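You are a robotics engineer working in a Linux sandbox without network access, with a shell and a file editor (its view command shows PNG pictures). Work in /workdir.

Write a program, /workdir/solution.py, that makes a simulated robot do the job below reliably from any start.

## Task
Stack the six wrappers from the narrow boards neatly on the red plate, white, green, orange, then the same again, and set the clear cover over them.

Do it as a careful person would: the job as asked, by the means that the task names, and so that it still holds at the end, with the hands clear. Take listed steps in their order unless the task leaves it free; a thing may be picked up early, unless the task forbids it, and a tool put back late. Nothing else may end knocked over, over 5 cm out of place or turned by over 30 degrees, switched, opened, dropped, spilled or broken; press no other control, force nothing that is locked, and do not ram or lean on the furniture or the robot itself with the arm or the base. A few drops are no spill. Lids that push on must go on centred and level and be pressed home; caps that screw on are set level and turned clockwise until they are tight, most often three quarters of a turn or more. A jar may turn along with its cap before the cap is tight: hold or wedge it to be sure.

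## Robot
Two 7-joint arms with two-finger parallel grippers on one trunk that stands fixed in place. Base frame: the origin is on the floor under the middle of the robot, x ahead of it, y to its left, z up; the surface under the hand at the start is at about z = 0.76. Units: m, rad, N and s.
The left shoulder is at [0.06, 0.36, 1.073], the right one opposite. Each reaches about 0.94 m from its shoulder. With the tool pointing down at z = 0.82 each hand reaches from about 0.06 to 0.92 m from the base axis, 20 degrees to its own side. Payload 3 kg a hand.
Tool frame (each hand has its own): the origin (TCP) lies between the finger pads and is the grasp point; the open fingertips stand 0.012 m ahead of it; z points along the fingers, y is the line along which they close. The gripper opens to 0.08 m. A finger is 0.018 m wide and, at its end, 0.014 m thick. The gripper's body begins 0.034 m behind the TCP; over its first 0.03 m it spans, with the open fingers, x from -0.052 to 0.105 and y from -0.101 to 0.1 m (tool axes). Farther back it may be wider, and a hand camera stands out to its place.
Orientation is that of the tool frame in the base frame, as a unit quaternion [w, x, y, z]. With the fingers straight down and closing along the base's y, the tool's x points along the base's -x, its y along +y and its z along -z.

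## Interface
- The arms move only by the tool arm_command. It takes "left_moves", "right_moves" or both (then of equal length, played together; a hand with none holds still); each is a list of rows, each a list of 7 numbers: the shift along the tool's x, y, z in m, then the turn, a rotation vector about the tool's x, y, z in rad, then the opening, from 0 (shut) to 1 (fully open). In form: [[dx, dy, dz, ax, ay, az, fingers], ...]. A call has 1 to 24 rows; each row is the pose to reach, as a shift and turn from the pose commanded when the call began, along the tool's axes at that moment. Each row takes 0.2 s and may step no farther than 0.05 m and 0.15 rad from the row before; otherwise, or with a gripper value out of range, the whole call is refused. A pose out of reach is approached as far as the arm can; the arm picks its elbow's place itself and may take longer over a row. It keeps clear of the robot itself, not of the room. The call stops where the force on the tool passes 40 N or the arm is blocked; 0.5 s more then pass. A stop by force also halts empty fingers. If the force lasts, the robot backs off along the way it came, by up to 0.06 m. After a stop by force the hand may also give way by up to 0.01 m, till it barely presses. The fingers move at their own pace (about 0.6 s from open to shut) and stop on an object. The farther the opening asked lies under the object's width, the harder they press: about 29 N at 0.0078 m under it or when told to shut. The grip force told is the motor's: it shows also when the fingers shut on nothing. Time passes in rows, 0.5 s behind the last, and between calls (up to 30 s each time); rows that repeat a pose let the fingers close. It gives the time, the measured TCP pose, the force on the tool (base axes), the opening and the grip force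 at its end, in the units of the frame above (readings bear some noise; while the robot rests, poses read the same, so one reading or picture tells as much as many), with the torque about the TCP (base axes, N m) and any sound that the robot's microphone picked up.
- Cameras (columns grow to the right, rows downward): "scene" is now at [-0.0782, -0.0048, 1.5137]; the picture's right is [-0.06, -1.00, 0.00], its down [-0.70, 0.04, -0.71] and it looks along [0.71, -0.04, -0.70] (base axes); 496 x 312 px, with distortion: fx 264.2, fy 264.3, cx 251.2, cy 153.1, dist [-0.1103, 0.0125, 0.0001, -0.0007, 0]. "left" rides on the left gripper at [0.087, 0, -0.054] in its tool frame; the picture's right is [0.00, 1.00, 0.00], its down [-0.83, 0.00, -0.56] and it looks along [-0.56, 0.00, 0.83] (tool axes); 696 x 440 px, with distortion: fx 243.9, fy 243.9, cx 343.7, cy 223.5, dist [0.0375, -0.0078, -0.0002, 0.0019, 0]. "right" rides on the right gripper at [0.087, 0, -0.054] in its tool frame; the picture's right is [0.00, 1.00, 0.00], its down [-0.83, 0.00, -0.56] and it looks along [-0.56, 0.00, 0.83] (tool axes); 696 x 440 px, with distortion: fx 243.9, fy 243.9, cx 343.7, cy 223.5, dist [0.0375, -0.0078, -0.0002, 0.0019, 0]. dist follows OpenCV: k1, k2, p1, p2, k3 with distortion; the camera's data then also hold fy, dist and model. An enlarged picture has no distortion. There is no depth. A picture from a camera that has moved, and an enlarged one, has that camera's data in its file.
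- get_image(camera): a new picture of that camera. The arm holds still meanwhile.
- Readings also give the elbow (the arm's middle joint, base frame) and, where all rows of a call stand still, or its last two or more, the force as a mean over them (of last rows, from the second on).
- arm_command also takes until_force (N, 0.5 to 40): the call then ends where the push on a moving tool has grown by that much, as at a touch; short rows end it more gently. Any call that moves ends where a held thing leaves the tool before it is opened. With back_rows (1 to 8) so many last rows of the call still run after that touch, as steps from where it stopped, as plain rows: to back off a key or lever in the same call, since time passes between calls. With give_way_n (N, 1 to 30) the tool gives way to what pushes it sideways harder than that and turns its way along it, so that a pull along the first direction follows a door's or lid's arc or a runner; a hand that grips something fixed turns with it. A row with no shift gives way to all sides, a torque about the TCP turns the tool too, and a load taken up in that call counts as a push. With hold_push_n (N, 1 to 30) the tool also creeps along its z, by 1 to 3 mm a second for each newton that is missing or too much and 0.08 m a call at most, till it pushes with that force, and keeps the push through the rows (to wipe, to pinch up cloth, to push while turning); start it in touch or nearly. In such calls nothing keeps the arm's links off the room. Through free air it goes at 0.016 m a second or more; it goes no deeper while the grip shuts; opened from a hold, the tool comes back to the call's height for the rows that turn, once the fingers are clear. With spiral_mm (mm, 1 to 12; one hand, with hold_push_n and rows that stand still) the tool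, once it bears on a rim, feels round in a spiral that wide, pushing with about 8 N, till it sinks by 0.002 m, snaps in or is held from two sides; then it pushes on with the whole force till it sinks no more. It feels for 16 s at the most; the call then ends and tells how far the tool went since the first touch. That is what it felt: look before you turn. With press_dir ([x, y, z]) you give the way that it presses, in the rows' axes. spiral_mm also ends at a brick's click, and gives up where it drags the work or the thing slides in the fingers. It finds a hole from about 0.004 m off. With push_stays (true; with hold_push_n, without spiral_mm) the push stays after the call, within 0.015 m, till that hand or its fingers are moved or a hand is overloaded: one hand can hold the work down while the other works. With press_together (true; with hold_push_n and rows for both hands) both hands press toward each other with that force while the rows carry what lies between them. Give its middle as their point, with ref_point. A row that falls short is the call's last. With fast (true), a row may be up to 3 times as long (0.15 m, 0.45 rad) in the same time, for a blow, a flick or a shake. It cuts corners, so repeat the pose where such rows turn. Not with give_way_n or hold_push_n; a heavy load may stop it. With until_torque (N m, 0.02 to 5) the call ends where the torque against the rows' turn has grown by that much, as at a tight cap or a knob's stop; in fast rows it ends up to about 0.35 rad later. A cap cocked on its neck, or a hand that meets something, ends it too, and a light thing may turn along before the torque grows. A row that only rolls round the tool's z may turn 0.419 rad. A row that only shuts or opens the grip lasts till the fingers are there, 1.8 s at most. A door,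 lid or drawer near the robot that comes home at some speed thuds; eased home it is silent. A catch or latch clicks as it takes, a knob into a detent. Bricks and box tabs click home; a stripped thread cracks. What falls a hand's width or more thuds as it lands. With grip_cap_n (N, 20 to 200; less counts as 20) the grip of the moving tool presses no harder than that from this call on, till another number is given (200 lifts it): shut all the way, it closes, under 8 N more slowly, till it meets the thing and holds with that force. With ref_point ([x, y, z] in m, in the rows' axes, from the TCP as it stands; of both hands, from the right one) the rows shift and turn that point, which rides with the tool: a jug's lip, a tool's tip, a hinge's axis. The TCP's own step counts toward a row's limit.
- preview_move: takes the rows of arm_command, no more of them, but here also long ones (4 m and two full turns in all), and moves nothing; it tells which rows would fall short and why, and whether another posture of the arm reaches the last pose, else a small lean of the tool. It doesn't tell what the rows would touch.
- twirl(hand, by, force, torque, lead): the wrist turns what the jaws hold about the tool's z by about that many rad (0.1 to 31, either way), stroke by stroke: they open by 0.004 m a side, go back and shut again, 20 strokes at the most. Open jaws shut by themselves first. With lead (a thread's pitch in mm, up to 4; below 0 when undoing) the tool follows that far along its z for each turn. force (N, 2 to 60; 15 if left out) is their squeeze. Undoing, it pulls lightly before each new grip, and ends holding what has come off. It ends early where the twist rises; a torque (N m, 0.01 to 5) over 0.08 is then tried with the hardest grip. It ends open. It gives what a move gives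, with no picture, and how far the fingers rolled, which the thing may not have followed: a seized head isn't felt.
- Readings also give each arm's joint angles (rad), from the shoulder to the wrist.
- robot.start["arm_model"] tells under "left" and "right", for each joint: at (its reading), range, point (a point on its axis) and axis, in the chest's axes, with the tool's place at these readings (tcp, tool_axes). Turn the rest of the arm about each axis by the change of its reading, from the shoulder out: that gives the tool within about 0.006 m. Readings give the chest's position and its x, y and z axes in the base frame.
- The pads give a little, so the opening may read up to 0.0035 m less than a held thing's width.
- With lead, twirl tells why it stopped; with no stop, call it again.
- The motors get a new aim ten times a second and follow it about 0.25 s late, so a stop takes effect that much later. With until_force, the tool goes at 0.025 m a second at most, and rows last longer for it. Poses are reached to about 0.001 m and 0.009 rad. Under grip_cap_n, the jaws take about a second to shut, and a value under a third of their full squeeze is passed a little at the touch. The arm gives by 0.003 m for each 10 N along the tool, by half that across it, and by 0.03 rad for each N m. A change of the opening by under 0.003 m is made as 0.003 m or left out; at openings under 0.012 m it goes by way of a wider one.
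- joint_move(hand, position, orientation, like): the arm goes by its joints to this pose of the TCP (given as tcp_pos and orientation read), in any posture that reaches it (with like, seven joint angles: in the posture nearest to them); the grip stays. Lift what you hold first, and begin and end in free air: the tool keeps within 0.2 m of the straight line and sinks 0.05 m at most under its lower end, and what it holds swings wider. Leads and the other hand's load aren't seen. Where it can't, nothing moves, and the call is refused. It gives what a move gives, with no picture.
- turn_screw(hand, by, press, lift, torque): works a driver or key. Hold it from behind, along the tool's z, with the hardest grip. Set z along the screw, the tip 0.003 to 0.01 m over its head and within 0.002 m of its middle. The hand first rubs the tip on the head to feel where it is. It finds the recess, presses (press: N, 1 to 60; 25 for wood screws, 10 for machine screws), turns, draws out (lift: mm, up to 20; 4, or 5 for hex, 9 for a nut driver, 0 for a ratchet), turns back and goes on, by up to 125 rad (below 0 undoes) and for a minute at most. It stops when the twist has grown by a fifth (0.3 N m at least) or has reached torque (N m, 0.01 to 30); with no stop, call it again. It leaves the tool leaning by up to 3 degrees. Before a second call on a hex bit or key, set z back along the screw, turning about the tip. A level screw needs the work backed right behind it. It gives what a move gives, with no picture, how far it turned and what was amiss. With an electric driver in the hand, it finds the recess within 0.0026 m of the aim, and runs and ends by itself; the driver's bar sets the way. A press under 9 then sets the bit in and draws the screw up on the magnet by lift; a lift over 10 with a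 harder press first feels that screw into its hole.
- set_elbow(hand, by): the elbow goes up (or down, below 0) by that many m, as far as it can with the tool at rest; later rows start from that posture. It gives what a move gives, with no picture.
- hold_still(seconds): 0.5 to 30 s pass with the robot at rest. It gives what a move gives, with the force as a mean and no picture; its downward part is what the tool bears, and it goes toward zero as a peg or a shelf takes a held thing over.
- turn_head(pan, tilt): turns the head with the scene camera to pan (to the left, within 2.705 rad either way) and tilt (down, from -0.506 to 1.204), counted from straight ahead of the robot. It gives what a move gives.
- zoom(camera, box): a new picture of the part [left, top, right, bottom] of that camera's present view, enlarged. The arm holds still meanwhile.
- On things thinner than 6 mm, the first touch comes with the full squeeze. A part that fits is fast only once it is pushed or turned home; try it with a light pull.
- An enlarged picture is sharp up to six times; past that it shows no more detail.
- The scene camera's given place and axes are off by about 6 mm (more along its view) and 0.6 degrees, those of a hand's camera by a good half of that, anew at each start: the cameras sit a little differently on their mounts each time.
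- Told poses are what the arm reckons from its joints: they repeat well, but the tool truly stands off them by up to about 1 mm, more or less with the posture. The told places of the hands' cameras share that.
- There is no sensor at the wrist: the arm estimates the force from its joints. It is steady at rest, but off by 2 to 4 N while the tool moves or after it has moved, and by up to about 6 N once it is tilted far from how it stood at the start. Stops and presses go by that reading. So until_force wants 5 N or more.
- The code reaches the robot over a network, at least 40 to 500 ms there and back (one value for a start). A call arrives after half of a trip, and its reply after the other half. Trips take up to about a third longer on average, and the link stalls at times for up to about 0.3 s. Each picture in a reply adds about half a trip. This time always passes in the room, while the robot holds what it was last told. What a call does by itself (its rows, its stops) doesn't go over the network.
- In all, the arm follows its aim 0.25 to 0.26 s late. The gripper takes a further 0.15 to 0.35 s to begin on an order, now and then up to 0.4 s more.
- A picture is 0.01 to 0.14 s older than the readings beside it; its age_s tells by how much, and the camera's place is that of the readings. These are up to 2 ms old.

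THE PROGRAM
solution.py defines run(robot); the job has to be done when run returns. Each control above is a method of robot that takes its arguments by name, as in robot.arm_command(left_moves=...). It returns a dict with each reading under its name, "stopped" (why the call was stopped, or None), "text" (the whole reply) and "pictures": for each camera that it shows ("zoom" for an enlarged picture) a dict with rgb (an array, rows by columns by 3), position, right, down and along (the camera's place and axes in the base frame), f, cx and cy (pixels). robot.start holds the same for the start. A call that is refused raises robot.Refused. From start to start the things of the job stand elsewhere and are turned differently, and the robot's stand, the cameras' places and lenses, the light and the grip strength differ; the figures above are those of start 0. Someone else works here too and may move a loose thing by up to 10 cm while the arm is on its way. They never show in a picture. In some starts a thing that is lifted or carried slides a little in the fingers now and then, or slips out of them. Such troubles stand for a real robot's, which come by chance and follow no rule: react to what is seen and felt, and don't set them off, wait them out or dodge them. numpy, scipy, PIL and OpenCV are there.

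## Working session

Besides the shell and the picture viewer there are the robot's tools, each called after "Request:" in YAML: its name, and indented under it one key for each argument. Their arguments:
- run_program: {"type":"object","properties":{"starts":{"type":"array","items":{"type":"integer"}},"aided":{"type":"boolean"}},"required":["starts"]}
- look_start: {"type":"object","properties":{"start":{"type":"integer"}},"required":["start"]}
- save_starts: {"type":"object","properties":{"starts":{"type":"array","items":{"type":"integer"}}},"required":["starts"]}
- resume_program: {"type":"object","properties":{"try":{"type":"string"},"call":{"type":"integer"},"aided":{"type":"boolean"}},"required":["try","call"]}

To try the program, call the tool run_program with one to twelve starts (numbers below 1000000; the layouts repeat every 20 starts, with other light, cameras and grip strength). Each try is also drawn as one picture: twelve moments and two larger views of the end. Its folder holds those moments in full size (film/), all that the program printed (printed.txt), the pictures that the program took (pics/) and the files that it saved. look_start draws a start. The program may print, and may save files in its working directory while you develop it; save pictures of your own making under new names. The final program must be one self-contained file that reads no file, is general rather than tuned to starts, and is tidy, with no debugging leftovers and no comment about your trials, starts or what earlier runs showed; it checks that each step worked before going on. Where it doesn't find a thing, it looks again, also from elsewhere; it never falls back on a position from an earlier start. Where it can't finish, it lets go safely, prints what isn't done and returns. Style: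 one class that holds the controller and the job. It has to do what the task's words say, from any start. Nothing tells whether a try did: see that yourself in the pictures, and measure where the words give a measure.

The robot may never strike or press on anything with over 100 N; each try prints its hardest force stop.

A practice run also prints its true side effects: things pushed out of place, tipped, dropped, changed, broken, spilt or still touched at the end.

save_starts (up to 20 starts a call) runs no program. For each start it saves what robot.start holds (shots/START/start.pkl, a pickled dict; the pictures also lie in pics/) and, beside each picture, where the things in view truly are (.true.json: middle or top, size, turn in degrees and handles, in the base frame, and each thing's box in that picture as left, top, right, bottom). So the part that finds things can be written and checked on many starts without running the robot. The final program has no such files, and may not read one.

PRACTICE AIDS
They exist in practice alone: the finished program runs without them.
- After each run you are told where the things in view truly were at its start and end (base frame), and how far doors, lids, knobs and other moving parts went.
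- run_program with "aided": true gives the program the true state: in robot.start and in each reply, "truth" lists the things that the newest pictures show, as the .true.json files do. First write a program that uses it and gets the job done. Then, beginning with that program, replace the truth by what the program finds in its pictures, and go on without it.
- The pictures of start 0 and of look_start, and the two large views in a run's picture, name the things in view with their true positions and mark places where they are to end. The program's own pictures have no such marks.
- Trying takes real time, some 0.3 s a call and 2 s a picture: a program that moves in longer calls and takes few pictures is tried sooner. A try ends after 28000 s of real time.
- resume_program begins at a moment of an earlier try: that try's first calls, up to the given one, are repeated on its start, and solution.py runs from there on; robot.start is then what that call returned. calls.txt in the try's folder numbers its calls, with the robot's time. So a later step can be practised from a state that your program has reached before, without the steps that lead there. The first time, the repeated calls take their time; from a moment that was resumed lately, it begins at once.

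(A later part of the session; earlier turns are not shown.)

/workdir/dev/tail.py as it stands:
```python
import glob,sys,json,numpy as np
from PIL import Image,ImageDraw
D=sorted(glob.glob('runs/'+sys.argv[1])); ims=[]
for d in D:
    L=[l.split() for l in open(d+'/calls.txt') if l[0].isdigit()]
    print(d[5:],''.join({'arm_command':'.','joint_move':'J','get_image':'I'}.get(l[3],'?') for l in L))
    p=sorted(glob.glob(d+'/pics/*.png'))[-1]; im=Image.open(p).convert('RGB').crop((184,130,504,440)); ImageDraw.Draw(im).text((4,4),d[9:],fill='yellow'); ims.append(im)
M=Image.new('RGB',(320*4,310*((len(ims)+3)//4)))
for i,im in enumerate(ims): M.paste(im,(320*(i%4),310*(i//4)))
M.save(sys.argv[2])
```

View /workdir/pics/regrip036.png

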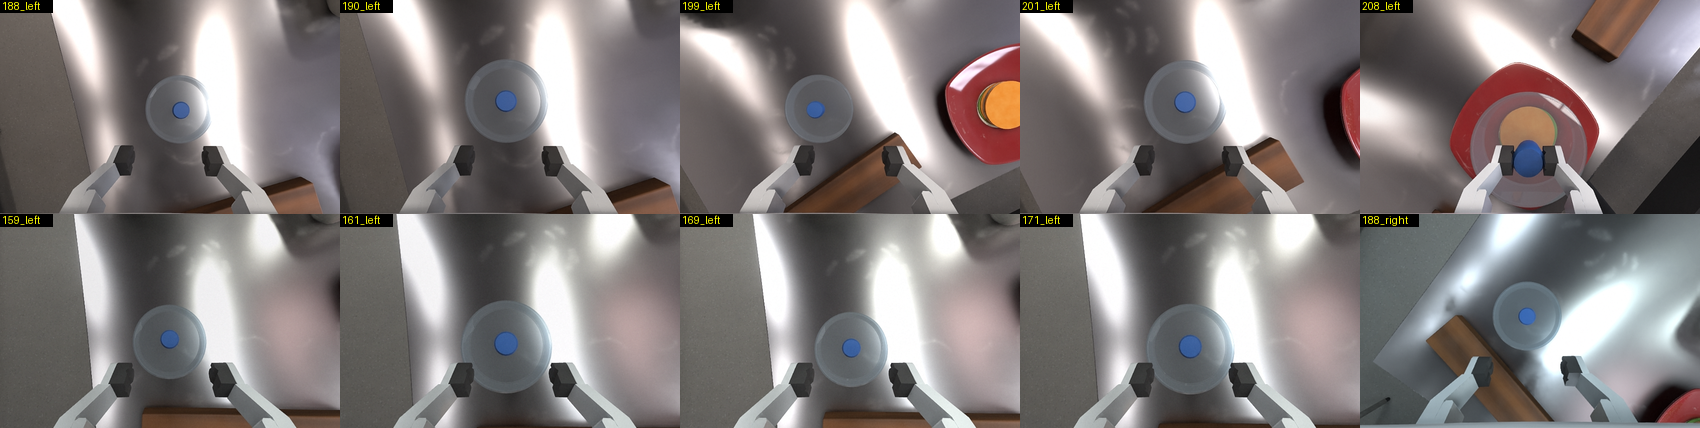

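Request:
run_program:
  starts: [701,725,747,769,791,812,835,858,874,896,903,924]

```text
start 701: the program ran to its end; ended at 276 s after 158 calls; force stops 0; side effects: none; picture: runs/037_start701/film.png
truly, at the start (base frame, m): white wrapper middle [0.506, 0.101, 0.78], its own corners [[0.531, 0.071, 0.781], [0.536, 0.127, 0.781], [0.48, 0.132, 0.78], [0.474, 0.075, 0.78]], 100% lying open; white wrapper middle [0.587, -0.582, 0.78], its own corners [[0.609, -0.616, 0.781], [0.621, -0.561, 0.781], [0.566, -0.548, 0.78], [0.554, -0.603, 0.78]], 100% lying open; green wrapper middle [0.496, -0.003, 0.78], its own corners [[0.522, -0.034, 0.781], [0.526, 0.022, 0.781], [0.47, 0.028, 0.78], [0.466, -0.029, 0.78]], 100% lying open; green wrapper middle [0.611, -0.479, 0.78], its own corners [[0.632, -0.512, 0.781], [0.645, -0.458, 0.781], [0.59, -0.446, 0.78], [0.576, -0.501, 0.78]], 100% lying open; orange wrapper middle [0.515, 0.206, 0.78], its own corners [[0.541, 0.175, 0.781], [0.546, 0.232, 0.781], [0.49, 0.236, 0.78], [0.484, 0.18, 0.78]], 100% lying open; orange wrapper middle [0.634, -0.377, 0.78], its own corners [[0.656, -0.411, 0.781], [0.667, -0.356, 0.781], [0.613, -0.342, 0.78], [0.601, -0.398, 0.78]], 100% lying open; clear cover middle [0.771, 0.093, 0.788], turned 35.0 degrees; red plate middle [0.509, -0.195, 0.77], turned -97.0 degrees; dumpling middle [0.806, -0.183, 0.772]; dumpling middle [0.822, -0.251, 0.774]; dumpling middle [0.842, -0.173, 0.772]; dumpling middle [0.856, -0.243, 0.774]; dumpling middle [0.829, -0.322, 0.774]; dumpling middle [0.878, -0.177, 0.773]; narrow board middle [0.519, 0.1, 0.77], turned -95.0 degrees; dumpling middle [0.891, -0.247, 0.774]
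truly, at the end (base frame, m): white wrapper middle [0.512, -0.197, 0.773], its own corners [[0.548, -0.214, 0.773], [0.53, -0.161, 0.773], [0.477, -0.179, 0.773], [0.494, -0.233, 0.773]], 100% lying open; green wrapper middle [0.51, -0.195, 0.774], its own corners [[0.504, -0.235, 0.774], [0.548, -0.2, 0.774], [0.515, -0.154, 0.774], [0.471, -0.19, 0.774]], 100% lying open; green wrapper middle [0.509, -0.196, 0.77], its own corners [[0.545, -0.212, 0.77], [0.526, -0.159, 0.77], [0.474, -0.18, 0.77], [0.492, -0.233, 0.77]], 100% lying open; orange wrapper middle [0.513, -0.196, 0.771], its own corners [[0.549, -0.213, 0.771], [0.53, -0.16, 0.772], [0.478, -0.179, 0.771], [0.495, -0.233, 0.771]], 100% lying open; orange wrapper middle [0.51, -0.196, 0.776], its own corners [[0.542, -0.219, 0.776], [0.533, -0.164, 0.776], [0.477, -0.172, 0.776], [0.486, -0.228, 0.776]], 100% lying open; clear cover middle [0.51, -0.192, 0.797], turned 5.0 degrees; red plate middle [0.509, -0.195, 0.77], turned -97.0 degrees; narrow board middle [0.623, -0.482, 0.77], turned -103.0 degrees; filling paddle middle [0.809, -0.786, 0.851], turned 96.0 degrees; finished dumpling wrapper middle [0.826, -0.534, 0.761], its own corners [[0.855, -0.564, 0.761], [0.853, -0.507, 0.761], [0.795, -0.504, 0.761], [0.797, -0.563, 0.761]], 100% lying open; dumpling middle [0.841, -0.458, 0.774]; finished dumpling wrapper middle [0.867, -0.555, 0.761], its own corners [[0.894, -0.585, 0.761], [0.894, -0.522, 0.761], [0.836, -0.529, 0.762], [0.836, -0.583, 0.761]], 100% lying open; dumpling middle [0.829, -0.389, 0.773]; dumpling middle [0.877, -0.452, 0.775]; dumpling middle [0.865, -0.382, 0.774]; paper napkin middle [0.921, -0.598, 0.761], its own corners [[0.982, -0.633, 0.76], [0.962, -0.541, 0.76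], [0.866, -0.559, 0.76], [0.884, -0.652, 0.761]], 100% lying open
Done: six wrappers are stacked on the plate under the cover.

start 725: the program ran to its end; ended at 309 s after 168 calls; force stops 0; side effects: none; picture: runs/037_start725/film.png
truly, at the start (base frame, m): white wrapper middle [0.571, 0.133, 0.78], its own corners [[0.597, 0.104, 0.781], [0.6, 0.16, 0.781], [0.544, 0.163, 0.78], [0.54, 0.106, 0.78]], 100% lying open; white wrapper middle [0.664, -0.566, 0.78], its own corners [[0.687, -0.6, 0.781], [0.696, -0.544, 0.781], [0.641, -0.534, 0.78], [0.631, -0.589, 0.78]], 100% lying open; green wrapper middle [0.565, 0.029, 0.78], its own corners [[0.592, -0.002, 0.781], [0.594, 0.054, 0.781], [0.537, 0.059, 0.78], [0.535, 0.002, 0.78]], 100% lying open; green wrapper middle [0.682, -0.463, 0.78], its own corners [[0.704, -0.495, 0.781], [0.714, -0.44, 0.781], [0.659, -0.431, 0.78], [0.648, -0.487, 0.78]], 100% lying open; orange wrapper middle [0.576, 0.238, 0.78], its own corners [[0.603, 0.208, 0.781], [0.606, 0.265, 0.781], [0.551, 0.267, 0.78], [0.546, 0.211, 0.78]], 100% lying open; orange wrapper middle [0.699, -0.359, 0.78], its own corners [[0.722, -0.392, 0.781], [0.731, -0.337, 0.781], [0.676, -0.326, 0.78], [0.667, -0.382, 0.78]], 100% lying open; clear cover middle [0.874, 0.144, 0.788], turned -164.0 degrees; red plate middle [0.602, -0.156, 0.77], turned -99.0 degrees; narrow board middle [0.584, 0.133, 0.77], turned -93.0 degrees
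truly, at the end (base frame, m): white wrapper middle [0.606, -0.154, 0.773], its own corners [[0.642, -0.172, 0.773], [0.623, -0.119, 0.773], [0.57, -0.137, 0.773], [0.588, -0.19, 0.773]], 100% lying open; green wrapper middle [0.6, -0.155, 0.77], its own corners [[0.6, -0.196, 0.77], [0.639, -0.155, 0.77], [0.6, -0.114, 0.77], [0.561, -0.155, 0.77]], 100% lying open; green wrapper middle [0.606, -0.155, 0.774], its own corners [[0.64, -0.174, 0.774], [0.624, -0.12, 0.774], [0.571, -0.137, 0.774], [0.586, -0.192, 0.774]], 100% lying open; orange wrapper middle [0.603, -0.157, 0.776], its own corners [[0.603, -0.197, 0.776], [0.643, -0.157, 0.776], [0.602, -0.118, 0.776], [0.562, -0.158, 0.776]], 100% lying open; orange wrapper middle [0.603, -0.155, 0.771], its own corners [[0.639, -0.173, 0.771], [0.62, -0.12, 0.771], [0.566, -0.137, 0.772], [0.585, -0.191, 0.772]], 100% lying open; clear cover middle [0.601, -0.159, 0.797], turned 167.0 degrees; red plate middle [0.602, -0.156, 0.77], turned -99.0 degrees; narrow board middle [0.694, -0.465, 0.77], turned -100.0 degrees; filling paddle middle [0.909, -0.736, 0.851], turned 96.0 degrees; finished dumpling wrapper middle [0.925, -0.485, 0.761], its own corners [[0.955, -0.514, 0.761], [0.953, -0.457, 0.761], [0.895, -0.455, 0.761], [0.897, -0.513, 0.761]], 100% lying open
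truly, parts that move: second roller swivel turns from 0 (shut) to 360 (open) degrees: 0 at the start, 0 to 0 on the way, 0 at the end
Done: six wrappers are stacked on the plate under the cover.

start 747: the program ran to its end; ended at 324 s after 168 calls; force stops 0; side effects: none; picture: runs/037_start747/film.png
truly, at the start (base frame, m): white wrapper middle [0.544, 0.128, 0.78], its own corners [[0.57, 0.098, 0.781], [0.575, 0.154, 0.781], [0.519, 0.159, 0.78], [0.513, 0.102, 0.78]], 100% lying open; white wrapper middle [0.586, -0.572, 0.78], its own corners [[0.613, -0.602, 0.781], [0.615, -0.546, 0.781], [0.559, -0.543, 0.78], [0.556, -0.599, 0.78]], 100% lying open; green wrapper middle [0.535, 0.024, 0.78], its own corners [[0.561, -0.007, 0.781], [0.565, 0.049, 0.781], [0.509, 0.055, 0.78], [0.505, -0.002, 0.78]], 100% lying open; green wrapper middle [0.591, -0.467, 0.78], its own corners [[0.617, -0.496, 0.781], [0.621, -0.44, 0.781], [0.565, -0.438, 0.78], [0.56, -0.495, 0.78]], 100% lying open; orange wrapper middle [0.554, 0.233, 0.78], its own corners [[0.579, 0.202, 0.781], [0.584, 0.259, 0.781], [0.529, 0.263, 0.78], [0.522, 0.207, 0.78]], 100% lying open; orange wrapper middle [0.597, -0.362, 0.78], its own corners [[0.624, -0.392, 0.781], [0.626, -0.336, 0.781], [0.57, -0.332, 0.78], [0.567, -0.389, 0.78]], 100% lying open; clear cover middle [0.779, 0.116, 0.788], turned 141.0 degrees; red plate middle [0.563, -0.165, 0.77], turned -88.0 degrees; narrow board middle [0.557, 0.127, 0.77], turned -95.0 degrees; dumpling middle [0.856, -0.133, 0.772]
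truly, at the end (base frame, m): white wrapper middle [0.564, -0.169, 0.773], its own corners [[0.601, -0.186, 0.773], [0.581, -0.133, 0.773], [0.528, -0.151, 0.773], [0.547, -0.205, 0.773]], 100% lying open; green wrapper middle [0.563, -0.168, 0.774], its own corners [[0.56, -0.208, 0.774], [0.601, -0.171, 0.774], [0.566, -0.127, 0.774], [0.523, -0.165, 0.774]], 100% lying open; orange wrapper middle [0.566, -0.166, 0.776], its own corners [[0.602, -0.184, 0.776], [0.584, -0.13, 0.776], [0.531, -0.149, 0.776], [0.548, -0.203, 0.776]], 100% lying open; clear cover middle [0.566, -0.164, 0.797], turned 114.0 degrees; red plate middle [0.563, -0.165, 0.77], turned -88.0 degrees; narrow board middle [0.604, -0.468, 0.77], turned -93.0 degrees; filling paddle middle [0.859, -0.736, 0.851], turned 96.0 degrees; finished dumpling wrapper middle [0.876, -0.484, 0.761], its own corners [[0.905, -0.514, 0.761], [0.903, -0.457, 0.761], [0.845, -0.454, 0.761], [0.847, -0.513, 0.761]], 100% lying open; second roller swivel middle [0.773, -0.875, 0.781], turned to 0.0 degrees (shut 0.0, open 360.0); finished dumpling wrapper middle [0.917, -0.505, 0.761], its own corners [[0.944, -0.534, 0.761], [0.944, -0.472, 0.761], [0.886, -0.479, 0.762], [0.886, -0.533, 0.761]], 100% lying open; dumpling middle [0.891, -0.408, 0.774]
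truly, parts that move: second roller swivel turns from 0 (shut) to 360 (open) degrees: 0 at the start, 0 to 0 on the way, 0 at the end
Done: six wrappers are stacked on the plate under the cover.

start 769: the program ran to its end; ended at 292 s after 166 calls; force stops 0; side effects: none; picture: runs/037_start769/film.png
truly, at the start (base frame, m): white wrapper middle [0.66, 0.189, 0.78], its own corners [[0.673, 0.151, 0.781], [0.698, 0.202, 0.781], [0.648, 0.227, 0.78], [0.621, 0.176, 0.78]], 100% lying open; white wrapper middle [0.64, -0.585, 0.78], its own corners [[0.677, -0.604, 0.781], [0.658, -0.55, 0.781], [0.605, -0.568, 0.78], [0.622, -0.621, 0.78]], 100% lying open; green wrapper middle [0.613, 0.095, 0.78], its own corners [[0.626, 0.057, 0.781], [0.65, 0.107, 0.781], [0.6, 0.134, 0.78], [0.576, 0.083, 0.78]], 100% lying open; green wrapper middle [0.607, -0.486, 0.78], its own corners [[0.642, -0.503, 0.781], [0.625, -0.45, 0.781], [0.572, -0.469, 0.78], [0.589, -0.523, 0.78]], 100% lying open; orange wrapper middle [0.707, 0.283, 0.78], its own corners [[0.72, 0.245, 0.781], [0.745, 0.296, 0.781], [0.695, 0.32, 0.78], [0.668, 0.27, 0.78]], 100% lying open; orange wrapper middle [0.574, -0.386, 0.78], its own corners [[0.609, -0.404, 0.781], [0.591, -0.351, 0.781], [0.537, -0.368, 0.78], [0.556, -0.422, 0.78]], 100% lying open; clear cover middle [0.873, 0.103, 0.788], turned -98.0 degrees; red plate middle [0.628, -0.169, 0.77], turned -90.0 degrees; narrow board middle [0.672, 0.183, 0.77], turned -117.0 degrees
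truly, at the end (base frame, m): white wrapper middle [0.626, -0.172, 0.773], its own corners [[0.628, -0.211, 0.773], [0.666, -0.17, 0.773], [0.625, -0.132, 0.773], [0.585, -0.173, 0.773]], 100% lying open; green wrapper middle [0.625, -0.172, 0.774], its own corners [[0.661, -0.19, 0.774], [0.643, -0.137, 0.774], [0.588, -0.153, 0.774], [0.607, -0.207, 0.774]], 100% lying open; orange wrapper middle [0.629, -0.175, 0.776], its own corners [[0.63, -0.215, 0.776], [0.67, -0.174, 0.776], [0.629, -0.136, 0.776], [0.589, -0.176, 0.776]], 100% lying open; orange wrapper middle [0.624, -0.172, 0.772], its own corners [[0.66, -0.19, 0.771], [0.642, -0.137, 0.771], [0.588, -0.153, 0.771], [0.606, -0.207, 0.771]], 100% lying open; clear cover middle [0.627, -0.174, 0.797], turned -120.0 degrees; red plate middle [0.628, -0.17, 0.77], turned -90.0 degrees; narrow board middle [0.619, -0.482, 0.77], turned -72.0 degrees; filling paddle middle [0.959, -0.736, 0.851], turned 96.0 degrees
Done: six wrappers are stacked on the plate under the cover.

start 791: the program ran to its end; ended at 238 s after 146 calls; force stops 0; side effects: none; picture: runs/037_start791/film.png
truly, at the start (base frame, m): white wrapper middle [0.471, 0.009, 0.78], its own corners [[0.504, -0.014, 0.781], [0.494, 0.042, 0.781], [0.439, 0.031, 0.78], [0.448, -0.025, 0.78]], 100% lying open; white wrapper middle [0.58, -0.694, 0.78], its own corners [[0.613, -0.718, 0.781], [0.603, -0.662, 0.781], [0.548, -0.671, 0.78], [0.557, -0.726, 0.78]], 100% lying open; green wrapper middle [0.491, -0.094, 0.78], its own corners [[0.524, -0.117, 0.781], [0.513, -0.062, 0.781], [0.457, -0.071, 0.78], [0.469, -0.127, 0.78]], 100% lying open; green wrapper middle [0.564, -0.59, 0.78], its own corners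 [[0.596, -0.613, 0.781], [0.588, -0.558, 0.781], [0.532, -0.567, 0.78], [0.54, -0.624, 0.78]], 100% lying open; orange wrapper middle [0.452, 0.112, 0.78], its own corners [[0.485, 0.089, 0.781], [0.474, 0.145, 0.781], [0.42, 0.134, 0.78], [0.429, 0.078, 0.78]], 100% lying open; orange wrapper middle [0.548, -0.486, 0.78], its own corners [[0.58, -0.51, 0.781], [0.571, -0.455, 0.781], [0.515, -0.462, 0.78], [0.524, -0.519, 0.78]], 100% lying open; clear cover middle [0.688, -0.029, 0.788], turned 35.0 degrees; red plate middle [0.56, -0.287, 0.77], turned -92.0 degrees; narrow board middle [0.484, 0.011, 0.77], turned -79.0 degrees
truly, at the end (base frame, m): white wrapper middle [0.56, -0.286, 0.769], its own corners [[0.593, -0.309, 0.769], [0.584, -0.254, 0.769], [0.528, -0.263, 0.769], [0.536, -0.319, 0.769]], 100% lying open; white wrapper middle [0.563, -0.288, 0.773], its own corners [[0.594, -0.314, 0.773], [0.589, -0.258, 0.773], [0.533, -0.262, 0.773], [0.537, -0.318, 0.773]], 100% lying open; green wrapper middle [0.562, -0.289, 0.774], its own corners [[0.593, -0.315, 0.774], [0.587, -0.259, 0.774], [0.53, -0.262, 0.774], [0.536, -0.319, 0.774]], 100% lying open; green wrapper middle [0.559, -0.287, 0.77], its own corners [[0.59, -0.311, 0.77], [0.584, -0.255, 0.77], [0.529, -0.262, 0.77], [0.533, -0.319, 0.77]], 100% lying open; orange wrapper middle [0.563, -0.287, 0.772], its own corners [[0.594, -0.312, 0.771], [0.588, -0.256, 0.771], [0.532, -0.263, 0.771], [0.537, -0.319, 0.772]], 100% lying open; orange wrapper middle [0.561, -0.289, 0.776], its own corners [[0.593, -0.313, 0.776], [0.585, -0.258, 0.776], [0.529, -0.264, 0.776], [0.537, -0.321, 0.776]], 100% lying open; clear cover middle [0.562, -0.286, 0.797], turned 16.0 degrees; red plate middle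 [0.56, -0.287, 0.77], turned -92.0 degrees; narrow board middle [0.577, -0.588, 0.77], turned -81.0 degrees; dumpling middle [0.891, -0.558, 0.774]; finished dumpling wrapper middle [0.876, -0.634, 0.761], its own corners [[0.905, -0.664, 0.761], [0.903, -0.607, 0.761], [0.846, -0.604, 0.761], [0.847, -0.663, 0.761]], 100% lying open; dumpling middle [0.879, -0.489, 0.773]; dumpling middle [0.879, -0.422, 0.774]; dumpling middle [0.927, -0.552, 0.775]; dumpling middle [0.915, -0.482, 0.774]; finished dumpling wrapper middle [0.917, -0.655, 0.761], its own corners [[0.944, -0.684, 0.761], [0.944, -0.622, 0.761], [0.886, -0.629, 0.762], [0.886, -0.683, 0.761]], 100% lying open
truly, parts that move: second roller swivel turns from 0 (shut) to 360 (open) degrees: 0 at the start, 0 to 0 on the way, 0 at the end
Done: six wrappers are stacked on the plate under the cover.

start 812: the program ran to its end; ended at 256 s after 152 calls; force stops 0; side effects: none; picture: runs/037_start812/film.png
truly, at the start (base frame, m): white wrapper middle [0.579, 0.096, 0.78], its own corners [[0.601, 0.064, 0.781], [0.611, 0.119, 0.781], [0.556, 0.129, 0.78], [0.545, 0.073, 0.78]], 100% lying open; white wrapper middle [0.65, -0.595, 0.78], its own corners [[0.678, -0.624, 0.781], [0.678, -0.568, 0.781], [0.622, -0.567, 0.78], [0.621, -0.623, 0.78]], 100% lying open; green wrapper middle [0.56, -0.007, 0.78], its own corners [[0.583, -0.04, 0.781], [0.592, 0.015, 0.781], [0.536, 0.027, 0.78], [0.528, -0.03, 0.78]], 100% lying open; green wrapper middle [0.652, -0.49, 0.78], its own corners [[0.679, -0.518, 0.781], [0.681, -0.462, 0.781], [0.625, -0.462, 0.78], [0.622, -0.519, 0.78]], 100% lying open; orange wrapper middle [0.597, 0.2, 0.78], its own corners [[0.62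, 0.167, 0.781], [0.63, 0.223, 0.781], [0.575, 0.232, 0.78], [0.564, 0.176, 0.78]], 100% lying open; orange wrapper middle [0.653, -0.385, 0.78], its own corners [[0.681, -0.414, 0.781], [0.682, -0.358, 0.781], [0.625, -0.356, 0.78], [0.625, -0.413, 0.78]], 100% lying open; clear cover middle [0.881, 0.123, 0.788], turned 155.0 degrees; red plate middle [0.619, -0.202, 0.77], turned 95.0 degrees; narrow board middle [0.591, 0.094, 0.77], turned -100.0 degrees; narrow board middle [0.665, -0.49, 0.77], turned -91.0 degrees
truly, at the end (base frame, m): white wrapper middle [0.624, -0.203, 0.773], its own corners [[0.658, -0.223, 0.773], [0.644, -0.169, 0.773], [0.59, -0.183, 0.773], [0.603, -0.238, 0.773]], 100% lying open; green wrapper middle [0.625, -0.202, 0.774], its own corners [[0.659, -0.223, 0.774], [0.645, -0.169, 0.774], [0.589, -0.18, 0.774], [0.604, -0.236, 0.774]], 100% lying open; orange wrapper middle [0.628, -0.202, 0.776], its own corners [[0.658, -0.228, 0.776], [0.655, -0.172, 0.775], [0.599, -0.176, 0.776], [0.601, -0.232, 0.776]], 100% lying open; orange wrapper middle [0.621, -0.204, 0.772], its own corners [[0.656, -0.224, 0.771], [0.641, -0.17, 0.771], [0.586, -0.183, 0.771], [0.601, -0.238, 0.772]], 100% lying open; clear cover middle [0.626, -0.197, 0.797], turned 127.0 degrees; red plate middle [0.62, -0.202, 0.77], turned 94.0 degrees; narrow board middle [0.665, -0.49, 0.77], turned -91.0 degrees; filling paddle middle [0.909, -0.786, 0.851], turned 96.0 degrees; finished dumpling wrapper middle [0.926, -0.534, 0.761], its own corners [[0.955, -0.564, 0.761], [0.953, -0.507, 0.761], [0.895, -0.504, 0.761], [0.897, -0.563, 0.761]], 100% lying open
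truly, parts that move: second roller swivel turns from 0 (shut) to 360 (open) degrees: 0 at the start, 0 to 0 on the way, 0 at the end
Done: six wrappers are stacked on the plate under the cover.

start 835: the program ran to its end; ended at 335 s after 156 calls; force stops 0; side effects: none; picture: runs/037_start835/film.png
truly, at the start (base frame, m): white wrapper middle [0.565, 0.133, 0.78], its own corners [[0.592, 0.104, 0.781], [0.595, 0.16, 0.781], [0.539, 0.163, 0.78], [0.535, 0.106, 0.78]], 100% lying open; white wrapper middle [0.672, -0.598, 0.78], its own corners [[0.7, -0.627, 0.781], [0.7, -0.57, 0.781], [0.644, -0.569, 0.78], [0.643, -0.625, 0.78]], 100% lying open; green wrapper middle [0.56, 0.029, 0.78], its own corners [[0.587, -0.002, 0.781], [0.588, 0.054, 0.781], [0.532, 0.059, 0.78], [0.53, 0.002, 0.78]], 100% lying open; green wrapper middle [0.673, -0.493, 0.78], its own corners [[0.701, -0.521, 0.781], [0.702, -0.465, 0.781], [0.646, -0.465, 0.78], [0.644, -0.521, 0.78]], 100% lying open; orange wrapper middle [0.571, 0.238, 0.78], its own corners [[0.597, 0.209, 0.781], [0.601, 0.265, 0.781], [0.545, 0.267, 0.78], [0.541, 0.211, 0.78]], 100% lying open; orange wrapper middle [0.675, -0.388, 0.78], its own corners [[0.703, -0.416, 0.781], [0.703, -0.36, 0.781], [0.647, -0.358, 0.78], [0.646, -0.415, 0.78]], 100% lying open; clear cover middle [0.75, 0.038, 0.788], turned 29.0 degrees; red plate middle [0.624, -0.197, 0.77], turned -99.0 degrees; narrow board middle [0.578, 0.133, 0.77], turned -93.0 degrees; narrow board middle [0.686, -0.493, 0.77], turned -91.0 degrees; dumpling middle [0.906, -0.183, 0.772]; dumpling middle [0.922, -0.251, 0.774]; dumpling middle [0.929, -0.322, 0.774]; dumpling middle [0.942, -0.173, 0.772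]
truly, at the end (base frame, m): white wrapper middle [0.62, -0.2, 0.773], its own corners [[0.655, -0.219, 0.773], [0.639, -0.165, 0.773], [0.585, -0.182, 0.773], [0.601, -0.236, 0.773]], 100% lying open; green wrapper middle [0.623, -0.2, 0.774], its own corners [[0.657, -0.222, 0.774], [0.644, -0.168, 0.774], [0.588, -0.178, 0.774], [0.602, -0.234, 0.774]], 100% lying open; orange wrapper middle [0.622, -0.2, 0.776], its own corners [[0.652, -0.226, 0.776], [0.649, -0.17, 0.776], [0.593, -0.174, 0.776], [0.595, -0.23, 0.776]], 100% lying open; clear cover middle [0.622, -0.199, 0.797], turned 16.0 degrees; red plate middle [0.624, -0.197, 0.77], turned -99.0 degrees; narrow board middle [0.686, -0.493, 0.77], turned -91.0 degrees; filling paddle middle [0.909, -0.786, 0.851], turned 96.0 degrees; finished dumpling wrapper middle [0.926, -0.534, 0.761], its own corners [[0.955, -0.564, 0.761], [0.953, -0.507, 0.761], [0.895, -0.504, 0.761], [0.897, -0.563, 0.761]], 100% lying open
truly, parts that move: second roller swivel turns from 0 (shut) to 360 (open) degrees: 0 at the start, 0 to 0 on the way, 0 at the end
Done: six wrappers are stacked on the plate under the cover.

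start 858: the program ran to its end; ended at 349 s after 162 calls; force stops 0; side effects: none; picture: runs/037_start858/film.png
truly, at the start (base frame, m): white wrapper middle [0.599, 0.172, 0.78], its own corners [[0.626, 0.143, 0.781], [0.628, 0.199, 0.781], [0.572, 0.201, 0.78], [0.569, 0.144, 0.78]], 100% lying open; white wrapper middle [0.577, -0.496, 0.78], its own corners [[0.595, -0.533, 0.781], [0.613, -0.479, 0.781], [0.56, -0.461, 0.78], [0.541, -0.514, 0.78]], 100% lying open; green wrapper middle [0.595, 0.067, 0.78], its own corners [[0.623, 0.037, 0.781], [0.623, 0.093, 0.781], [0.567, 0.097, 0.78], [0.566, 0.04, 0.78]], 100% lying open; green wrapper middle [0.612, -0.398, 0.78], its own corners [[0.629, -0.433, 0.781], [0.649, -0.38, 0.781], [0.596, -0.362, 0.78], [0.575, -0.415, 0.78]], 100% lying open; orange wrapper middle [0.603, 0.277, 0.78], its own corners [[0.63, 0.248, 0.781], [0.632, 0.304, 0.781], [0.576, 0.305, 0.78], [0.573, 0.249, 0.78]], 100% lying open; orange wrapper middle [0.648, -0.299, 0.78], its own corners [[0.665, -0.335, 0.781], [0.683, -0.282, 0.781], [0.63, -0.262, 0.78], [0.612, -0.316, 0.78]], 100% lying open; clear cover middle [0.747, 0.17, 0.788], turned 164.0 degrees; red plate middle [0.629, -0.1, 0.77], turned -92.0 degrees; narrow board middle [0.612, 0.172, 0.77], turned -92.0 degrees; narrow board middle [0.625, -0.402, 0.77], turned -110.0 degrees
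truly, at the end (base frame, m): white wrapper middle [0.63, -0.099, 0.773], its own corners [[0.634, -0.138, 0.773], [0.669, -0.095, 0.773], [0.626, -0.06, 0.773], [0.589, -0.103, 0.773]], 100% lying open; white wrapper middle [0.633, -0.098, 0.769], its own corners [[0.67, -0.114, 0.769], [0.649, -0.061, 0.769], [0.596, -0.082, 0.769], [0.617, -0.134, 0.769]], 100% lying open; green wrapper middle [0.63, -0.101, 0.774], its own corners [[0.634, -0.141, 0.774], [0.669, -0.098, 0.774], [0.626, -0.06, 0.774], [0.591, -0.105, 0.774]], 100% lying open; orange wrapper middle [0.633, -0.102, 0.771], its own corners [[0.637, -0.142, 0.771], [0.673, -0.098, 0.772], [0.629, -0.063, 0.771], [0.592, -0.106, 0.771]], 100% lying open; orange wrapper middle [0.63, -0.101, 0.776], its own corners [[0.667, -0.116, 0.776], [0.644, -0.065, 0.776], [0.592, -0.086, 0.776], [0.615, -0.138, 0.776]], 100% lying open; clear cover middle [0.632, -0.1, 0.797], turned 145.0 degrees; red plate middle [0.629, -0.1, 0.77], turned -92.0 degrees; narrow board middle [0.625, -0.402, 0.77], turned -110.0 degrees; filling paddle middle [0.909, -0.686, 0.851], turned 96.0 degrees
truly, parts that move: second roller swivel turns from 0 (shut) to 360 (open) degrees: 0 at the start, 0 to 0 on the way, 0 at the end
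Done: six wrappers are stacked on the plate under the cover.

start 874: the program ran to its end; ended at 281 s after 166 calls; force stops 0; side effects: none; picture: runs/037_start874/film.png
truly, at the start (base frame, m): white wrapper middle [0.449, 0.159, 0.78], its own corners [[0.48, 0.134, 0.781], [0.474, 0.19, 0.781], [0.418, 0.183, 0.78], [0.424, 0.127, 0.78]], 100% lying open; white wrapper middle [0.478, -0.591, 0.78], its own corners [[0.508, -0.618, 0.781], [0.504, -0.562, 0.781], [0.448, -0.565, 0.78], [0.451, -0.621, 0.78]], 100% lying open; green wrapper middle [0.461, 0.055, 0.78], its own corners [[0.493, 0.029, 0.781], [0.485, 0.085, 0.781], [0.429, 0.08, 0.78], [0.437, 0.024, 0.78]], 100% lying open; green wrapper middle [0.472, -0.486, 0.78], its own corners [[0.501, -0.513, 0.781], [0.499, -0.456, 0.781], [0.443, -0.46, 0.78], [0.444, -0.517, 0.78]], 100% lying open; orange wrapper middle [0.437, 0.263, 0.78], its own corners [[0.468, 0.238, 0.781], [0.462, 0.295, 0.781], [0.406, 0.287, 0.78], [0.411, 0.231, 0.78]], 100% lying open; orange wrapper middle [0.466, -0.382, 0.78], its own corners [[0.496, -0.408, 0.781], [0.492, -0.352, 0.781], [0.436, -0.354, 0.78], [0.44, -0.411, 0.78]], 100% lying open; clear cover middle [0.684, 0.207, 0.788], turned 64.0 degrees; red plate middle [0.476, -0.169, 0.77], turned -91.0 degrees; narrow board middle [0.462, 0.16, 0.77], turned -83.0 degrees; dumpling middle [0.806, -0.133, 0.772]; dumpling middle [0.822, -0.202, 0.774]; narrow board middle [0.485, -0.486, 0.77], turned -87.0 degrees
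truly, at the end (base frame, m): white wrapper middle [0.475, -0.169, 0.769], its own corners [[0.512, -0.183, 0.769], [0.488, -0.132, 0.769], [0.438, -0.156, 0.769], [0.461, -0.208, 0.769]], 100% lying open; white wrapper middle [0.471, -0.171, 0.773], its own corners [[0.509, -0.185, 0.773], [0.484, -0.134, 0.773], [0.434, -0.157, 0.773], [0.457, -0.208, 0.773]], 100% lying open; green wrapper middle [0.472, -0.171, 0.77], its own corners [[0.51, -0.186, 0.77], [0.487, -0.135, 0.77], [0.434, -0.155, 0.77], [0.457, -0.208, 0.77]], 100% lying open; green wrapper middle [0.468, -0.172, 0.774], its own corners [[0.505, -0.186, 0.774], [0.482, -0.134, 0.774], [0.431, -0.159, 0.774], [0.453, -0.211, 0.774]], 100% lying open; orange wrapper middle [0.472, -0.171, 0.772], its own corners [[0.509, -0.185, 0.772], [0.487, -0.133, 0.772], [0.436, -0.157, 0.771], [0.457, -0.209, 0.771]], 100% lying open; orange wrapper middle [0.47, -0.172, 0.776], its own corners [[0.507, -0.187, 0.776], [0.485, -0.136, 0.776], [0.432, -0.157, 0.776], [0.455, -0.209, 0.776]], 100% lying open; clear cover middle [0.47, -0.17, 0.797], turned 26.0 degrees; red plate middle [0.476, -0.169, 0.77], turned -91.0 degrees; narrow board middle [0.485, -0.486, 0.77], turned -87.0 degrees; filling paddle middle [0.809, -0.736, 0.851], turned 96.0 degrees; finished dumpling wrapper middle [0.825, -0.485, 0.761], its own corners [[0.855, -0.514, 0.761], [0.853, -0.457, 0.761], [0.795, -0.455, 0.761], [0.797, -0.513, 0.761]], 100% lying open; finished dumpling wrapper middle [0.867, -0.505, 0.761], its own corners [[0.894, -0.535, 0.761], [0.894, -0.472, 0.761], [0.836, -0.48, 0.762], [0.836, -0.533, 0.761]], 100% lying open; dumpling middle [0.841, -0.408, 0.774]; second roller swivel middle [0.723, -0.875,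 0.781], turned to 0.0 degrees (shut 0.0, open 360.0); full basin of greens middle [0.906, -0.726, 0.805], turned 90.0 degrees; dumpling middle [0.876, -0.403, 0.775]
truly, parts that move: second roller swivel turns from 0 (shut) to 360 (open) degrees: 0 at the start, 0 to 0 on the way, 0 at the end
Done: six wrappers are stacked on the plate under the cover.

start 896: the program ran to its end; ended at 323 s after 176 calls; force stops 0; side effects: none; picture: runs/037_start896/film.png
truly, at the start (base frame, m): white wrapper middle [0.492, 0.142, 0.78], its own corners [[0.525, 0.12, 0.781], [0.513, 0.175, 0.781], [0.459, 0.163, 0.78], [0.47, 0.107, 0.78]], 100% lying open; white wrapper middle [0.649, -0.573, 0.78], its own corners [[0.685, -0.592, 0.781], [0.667, -0.538, 0.781], [0.613, -0.555, 0.78], [0.631, -0.609, 0.78]], 100% lying open; green wrapper middle [0.515, 0.039, 0.78], its own corners [[0.549, 0.017, 0.781], [0.535, 0.072, 0.781], [0.48, 0.061, 0.78], [0.493, 0.006, 0.78]], 100% lying open; green wrapper middle [0.616, -0.473, 0.78], its own corners [[0.651, -0.491, 0.781], [0.634, -0.437, 0.781], [0.581, -0.456, 0.78], [0.597, -0.51, 0.78]], 100% lying open; orange wrapper middle [0.469, 0.244, 0.78], its own corners [[0.503, 0.223, 0.781], [0.491, 0.278, 0.781], [0.437, 0.265, 0.78], [0.447, 0.21, 0.78]], 100% lying open; orange wrapper middle [0.584, -0.373, 0.78], its own corners [[0.619, -0.392, 0.781], [0.601, -0.339, 0.781], [0.547, -0.355, 0.78], [0.566, -0.409, 0.78]], 100% lying open; clear cover middle [0.771, 0.089, 0.788], turned -109.0 degrees; red plate middle [0.583, -0.152, 0.77], turned -1.0 degrees; narrow board middle [0.505, 0.145, 0.77], turned -78.0 degrees; dumpling middle [0.856, -0.133, 0.772]; dumpling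 middle [0.872, -0.202, 0.774]; dumpling middle [0.892, -0.124, 0.772]; dumpling middle [0.906, -0.193, 0.774]; dumpling middle [0.879, -0.272, 0.774]; dumpling middle [0.928, -0.128, 0.773]; dumpling middle [0.916, -0.264, 0.772]
truly, at the end (base frame, m): white wrapper middle [0.58, -0.15, 0.773], its own corners [[0.616, -0.166, 0.773], [0.595, -0.114, 0.773], [0.543, -0.135, 0.773], [0.564, -0.188, 0.773]], 100% lying open; white wrapper middle [0.58, -0.151, 0.769], its own corners [[0.618, -0.166, 0.769], [0.595, -0.114, 0.769], [0.544, -0.136, 0.769], [0.565, -0.188, 0.769]], 100% lying open; green wrapper middle [0.579, -0.15, 0.774], its own corners [[0.579, -0.19, 0.774], [0.618, -0.15, 0.774], [0.579, -0.109, 0.774], [0.539, -0.15, 0.774]], 100% lying open; green wrapper middle [0.581, -0.151, 0.77], its own corners [[0.617, -0.166, 0.77], [0.596, -0.114, 0.77], [0.545, -0.135, 0.77], [0.564, -0.189, 0.77]], 100% lying open; orange wrapper middle [0.579, -0.15, 0.771], its own corners [[0.616, -0.165, 0.772], [0.594, -0.113, 0.771], [0.543, -0.136, 0.771], [0.564, -0.188, 0.771]], 100% lying open; orange wrapper middle [0.579, -0.15, 0.776], its own corners [[0.616, -0.165, 0.777], [0.593, -0.113, 0.776], [0.541, -0.134, 0.776], [0.564, -0.187, 0.776]], 100% lying open; clear cover middle [0.578, -0.148, 0.797], turned -133.0 degrees; red plate middle [0.583, -0.152, 0.77], turned -1.0 degrees; narrow board middle [0.629, -0.469, 0.77], turned -72.0 degrees; filling paddle middle [0.859, -0.736, 0.851], turned 96.0 degrees; finished dumpling wrapper middle [0.875, -0.485, 0.761], its own corners [[0.905, -0.514, 0.761], [0.903, -0.457, 0.761], [0.845, -0.455, 0.761], [0.847, -0.513, 0.761]], 100% lying open; second roller swivel middle [0.773, -0.875,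 0.781], turned to 0.0 degrees (shut 0.0, open 360.0); finished dumpling wrapper middle [0.917, -0.505, 0.761], its own corners [[0.944, -0.535, 0.761], [0.944, -0.472, 0.761], [0.886, -0.48, 0.762], [0.886, -0.533, 0.761]], 100% lying open; dumpling middle [0.891, -0.408, 0.774]
truly, parts that move: second roller swivel turns from 0 (shut) to 360 (open) degrees: 0 at the start, 0 to 0 on the way, 0 at the end
Done: six wrappers are stacked on the plate under the cover.

start 903: the program ran to its end; ended at 370 s after 203 calls; force stops 0; side effects: none; picture: runs/037_start903/film.png
truly, at the start (base frame, m): white wrapper middle [0.644, 0.205, 0.78], its own corners [[0.662, 0.169, 0.781], [0.679, 0.223, 0.781], [0.626, 0.24, 0.78], [0.607, 0.186, 0.78]], 100% lying open; white wrapper middle [0.702, -0.533, 0.78], its own corners [[0.727, -0.564, 0.781], [0.732, -0.508, 0.781], [0.676, -0.502, 0.78], [0.671, -0.558, 0.78]], 100% lying open; green wrapper middle [0.612, 0.105, 0.78], its own corners [[0.63, 0.069, 0.781], [0.646, 0.123, 0.781], [0.593, 0.141, 0.78], [0.576, 0.087, 0.78]], 100% lying open; green wrapper middle [0.712, -0.428, 0.78], its own corners [[0.737, -0.459, 0.781], [0.743, -0.403, 0.781], [0.687, -0.398, 0.78], [0.68, -0.455, 0.78]], 100% lying open; orange wrapper middle [0.676, 0.305, 0.78], its own corners [[0.694, 0.269, 0.781], [0.712, 0.323, 0.781], [0.658, 0.339, 0.78], [0.64, 0.286, 0.78]], 100% lying open; orange wrapper middle [0.722, -0.324, 0.78], its own corners [[0.747, -0.355, 0.781], [0.752, -0.299, 0.781], [0.696, -0.292, 0.78], [0.691, -0.349, 0.78]], 100% lying open; clear cover middle [0.855, 0.2, 0.788], turned 113.0 degrees; red plate middle [0.671, -0.101, 0.77], turned 79.0 degrees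; narrow board middle [0.656, 0.201, 0.77], turned -108.0 degrees
truly, at the end (base frame, m): white wrapper middle [0.671, -0.101, 0.769], its own corners [[0.676, -0.14, 0.769], [0.71, -0.095, 0.769], [0.665, -0.061, 0.769], [0.63, -0.106, 0.769]], 100% lying open; white wrapper middle [0.668, -0.101, 0.773], its own corners [[0.705, -0.117, 0.773], [0.683, -0.064, 0.773], [0.631, -0.085, 0.773], [0.652, -0.137, 0.773]], 100% lying open; green wrapper middle [0.666, -0.101, 0.774], its own corners [[0.67, -0.141, 0.774], [0.705, -0.098, 0.775], [0.663, -0.06, 0.774], [0.627, -0.104, 0.774]], 100% lying open; green wrapper middle [0.669, -0.102, 0.77], its own corners [[0.706, -0.115, 0.77], [0.683, -0.064, 0.77], [0.633, -0.088, 0.77], [0.655, -0.141, 0.77]], 100% lying open; orange wrapper middle [0.668, -0.102, 0.772], its own corners [[0.673, -0.142, 0.771], [0.708, -0.097, 0.772], [0.663, -0.063, 0.771], [0.628, -0.107, 0.771]], 100% lying open; orange wrapper middle [0.667, -0.101, 0.776], its own corners [[0.704, -0.115, 0.777], [0.681, -0.065, 0.776], [0.628, -0.086, 0.776], [0.652, -0.138, 0.776]], 100% lying open; clear cover middle [0.666, -0.096, 0.797], turned 88.0 degrees; red plate middle [0.671, -0.101, 0.77], turned 79.0 degrees; narrow board middle [0.725, -0.43, 0.77], turned -96.0 degrees
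truly, parts that move: second roller swivel turns from 0 (shut) to 360 (open) degrees: 0 at the start, 0 to 0 on the way, 0 at the end
Done: six wrappers are stacked on the plate under the cover.

start 924: the program ran to its end; ended at 267 s after 160 calls; force stops 0; side effects: none; picture: runs/037_start924/film.png
truly, at the start (base frame, m): white wrapper middle [0.459, 0.099, 0.78], its own corners [[0.486, 0.071, 0.781], [0.488, 0.127, 0.781], [0.432, 0.128, 0.78], [0.429, 0.071, 0.78]], 100% lying open; white wrapper middle [0.468, -0.621, 0.78], its own corners [[0.495, -0.651, 0.781], [0.497, -0.595, 0.781], [0.441, -0.591, 0.78], [0.438, -0.647, 0.78]], 100% lying open; green wrapper middle [0.457, -0.005, 0.78], its own corners [[0.484, -0.035, 0.781], [0.484, 0.021, 0.781], [0.428, 0.024, 0.78], [0.428, -0.033, 0.78]], 100% lying open; green wrapper middle [0.474, -0.516, 0.78], its own corners [[0.5, -0.545, 0.781], [0.505, -0.489, 0.781], [0.449, -0.487, 0.78], [0.443, -0.543, 0.78]], 100% lying open; orange wrapper middle [0.461, 0.204, 0.78], its own corners [[0.489, 0.176, 0.781], [0.49, 0.232, 0.781], [0.434, 0.233, 0.78], [0.432, 0.176, 0.78]], 100% lying open; orange wrapper middle [0.481, -0.411, 0.78], its own corners [[0.508, -0.441, 0.781], [0.51, -0.385, 0.781], [0.454, -0.38, 0.78], [0.451, -0.437, 0.78]], 100% lying open; clear cover middle [0.673, 0.046, 0.788], turned -23.0 degrees; red plate middle [0.507, -0.192, 0.77], turned -91.0 degrees; narrow board middle [0.472, 0.099, 0.77], turned -91.0 degrees; dumpling middle [0.806, -0.183, 0.772]; dumpling middle [0.822, -0.251, 0.774]; dumpling middle [0.842, -0.173, 0.772]; dumpling middle [0.829, -0.322, 0.774]; dumpling middle [0.856, -0.243, 0.774]; dumpling middle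 [0.829, -0.389, 0.773]; dumpling middle [0.878, -0.177, 0.773]
truly, at the end (base frame, m): green wrapper middle [0.511, -0.194, 0.774], its own corners [[0.547, -0.211, 0.774], [0.529, -0.158, 0.774], [0.476, -0.177, 0.774], [0.493, -0.232, 0.774]], 100% lying open; orange wrapper middle [0.507, -0.196, 0.776], its own corners [[0.543, -0.213, 0.776], [0.524, -0.16, 0.776], [0.47, -0.178, 0.776], [0.489, -0.231, 0.776]], 100% lying open; clear cover middle [0.508, -0.191, 0.797], turned -47.0 degrees; red plate middle [0.507, -0.192, 0.77], turned -91.0 degrees; narrow board middle [0.487, -0.517, 0.77], turned -94.0 degrees; filling paddle middle [0.809, -0.786, 0.851], turned 96.0 degrees; finished dumpling wrapper middle [0.826, -0.534, 0.761], its own corners [[0.855, -0.564, 0.761], [0.853, -0.507, 0.761], [0.795, -0.504, 0.761], [0.797, -0.563, 0.761]], 100% lying open; dumpling middle [0.841, -0.458, 0.774]; finished dumpling wrapper middle [0.867, -0.555, 0.761], its own corners [[0.894, -0.585, 0.761], [0.894, -0.522, 0.761], [0.836, -0.529, 0.762], [0.836, -0.583, 0.761]], 100% lying open; dumpling middle [0.829, -0.389, 0.773]; dumpling middle [0.877, -0.452, 0.775]; dumpling middle [0.865, -0.382, 0.774]; paper napkin middle [0.921, -0.598, 0.761], its own corners [[0.982, -0.633, 0.76], [0.962, -0.541, 0.76], [0.866, -0.559, 0.76], [0.884, -0.652, 0.761]], 100% lying open; dumpling middle [0.912, -0.457, 0.773]; dumpling middle [0.829, -0.322, 0.774]; full basin of greens middle [0.906, -0.776, 0.805], turned 90.0 degrees
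truly, parts that move: second roller swivel turns from 0 (shut) to 360 (open) degrees: 0 at the start, 0 to 0 on the way, 0 at the end
Done: six wrappers are stacked on the plate under the cover.
```

```bash
cd /workdir && python dev/tail.py '037_*' pics/end037.png; for d in runs/036_* runs/037_*; do cmp -s $d/solution.py solution.py || echo "differs $d"; done; cat runs/03[67]_*/printed.txt | sort | uniq -c; grep -n "debug\|open(\|pickle\|truth" solution.py; wc -l solution.py
```

```text
037_start701 .J..J.III.J.I.I.I.I.I.J..I.I.I.I.I.....I..I.I.J.I.....I..I.I.J.I.....I..I.I.J.I.....I..I.I.J..J.I.....I..I.I.J..J.I.....I..I.II.J..J.I.I.....I.....J..J.I.I.J.
037_start725 .J..J.III.J.I.I.I.I.I.J..J.I.I.I.I.J..J.I.I.....I..I.I.J.I.....I..I.I.J.I.J..J.I.....I..I.I.J.I.....I..I.I.J.I.....I..I.I.J..J.I.....I..I.II.J.I.I.....I.....J..J.I.I.J.
037_start747 .J..J.III.J.I.I.I.I.I.J..I.I.I.I..J.I.I.....I..I.I.J..I.....I..I.I.J.I.....I..I.I.J.I.....I..I.I.J..J.I.....I..I.I.J.I.J..J.I.....I..I.II.J..J.I.I.....I.....J..J.I.I.J.
037_start769 .J..J.III.J.I.J.I.I.I.I.J..I.I.I.I.I.....I..I..I..I.I.J.I.....I..I.I.J.I.....I..I.I.J..J.I.....I..I.I.J..J.I.....I..I.I.J..J.I.....I..I.II.J.I.I.....I.....J..J.I.I.J.
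037_start791 .J..J.III.J.I.I.I.I.I.J..I.I.I.I.J.I.....I..I.I.J.I.....I..I.I.J.I.....I..I.I.J.I.....I..I.I.J.I.....I..I.I.J.I.....I..I.II.J.I.I.....I.....I.I.J.
037_start812 .J..J.III.J.I.I.I.I.I.J..I.I.I.I.I.....I..I.I.J.I.....I..I.I.J.I.....I..I.I.J.I.....I..I.I.J.I.....I..I.I.J.I.....I..I.II.J..J.I.I.....I.....J..J.I.I.J.
037_start835 .J..J.III.J.I.I.I.I.I.J..I.I.I.I.I.....I..I..I..I.I.J.I.....I..I.I.J.I.....I..I.I.J.I.....I..I.I.J.I.....I..I.I.J.I.....I..I..I..I.II.J.I.I.....I.....I.I.J.
037_start858 .J..J.III.J.I.I.I.I.I.J..J.I.I.I.I.I.....I..I.I.J.I.....I..I.I.J..J.I.....I..I.I.J.I.....I..I.I.J.I.....I..I.I.J..J.I.....I..I.II.J..J.I.I.I.....I.....J..J.I.I.J.
037_start874 .J..J.III.J.I.I.I.I.I.J..I.I.I.I.J.I.....I..I.I.J.I.....I..I.I.J.I.....I..I..I..I.I.J.I.....I..I..I..I.I.J.I.....I..I.I.J.I.....I..I.II.J..J.I.I.....I.....J..J.I.I.J.
037_start896 .J..J.III.J.I.I.I.I.I.J..I.I.I.I.I.....I..I..I..I.I.J.I.....I..I..I..I.I.J.I.....I..I..I..I.I.J.I.....I..I.I.J..J.I.....I..I.I.J..J.I.....I..I.II.J..J.I.I.....I.....J..J.I.I.J.
037_start903 .J..J.III.J.I.J..J.I.J.I..J.I.J..J.I.J.I..J.I.I.I.I.J..J.I.I.I.I.J..J.I.....I..I.I.J..J.I.....I..I.I.J..J.I.....I..I.I.J..I.....I..I..I..I.I.J..J.I.....I..I.I.J..J.I.....I..I.II.J..J.I.I.....I.....I.I.J.
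037_start924 .J..J.III.J.I.I.I.I.I.J..I.I.I.I.J.I.....I..I.I.J.I.....I..I.I.J.I.....I..I..I..I.I.J.I.....I..I.I.J.I.....I..I.I.J.I.....I..I.II.J..J.I.I.....I.....J..J.I.I.J.
     24 Done: six wrappers are stacked on the plate under the cover.
758 solution.py
```

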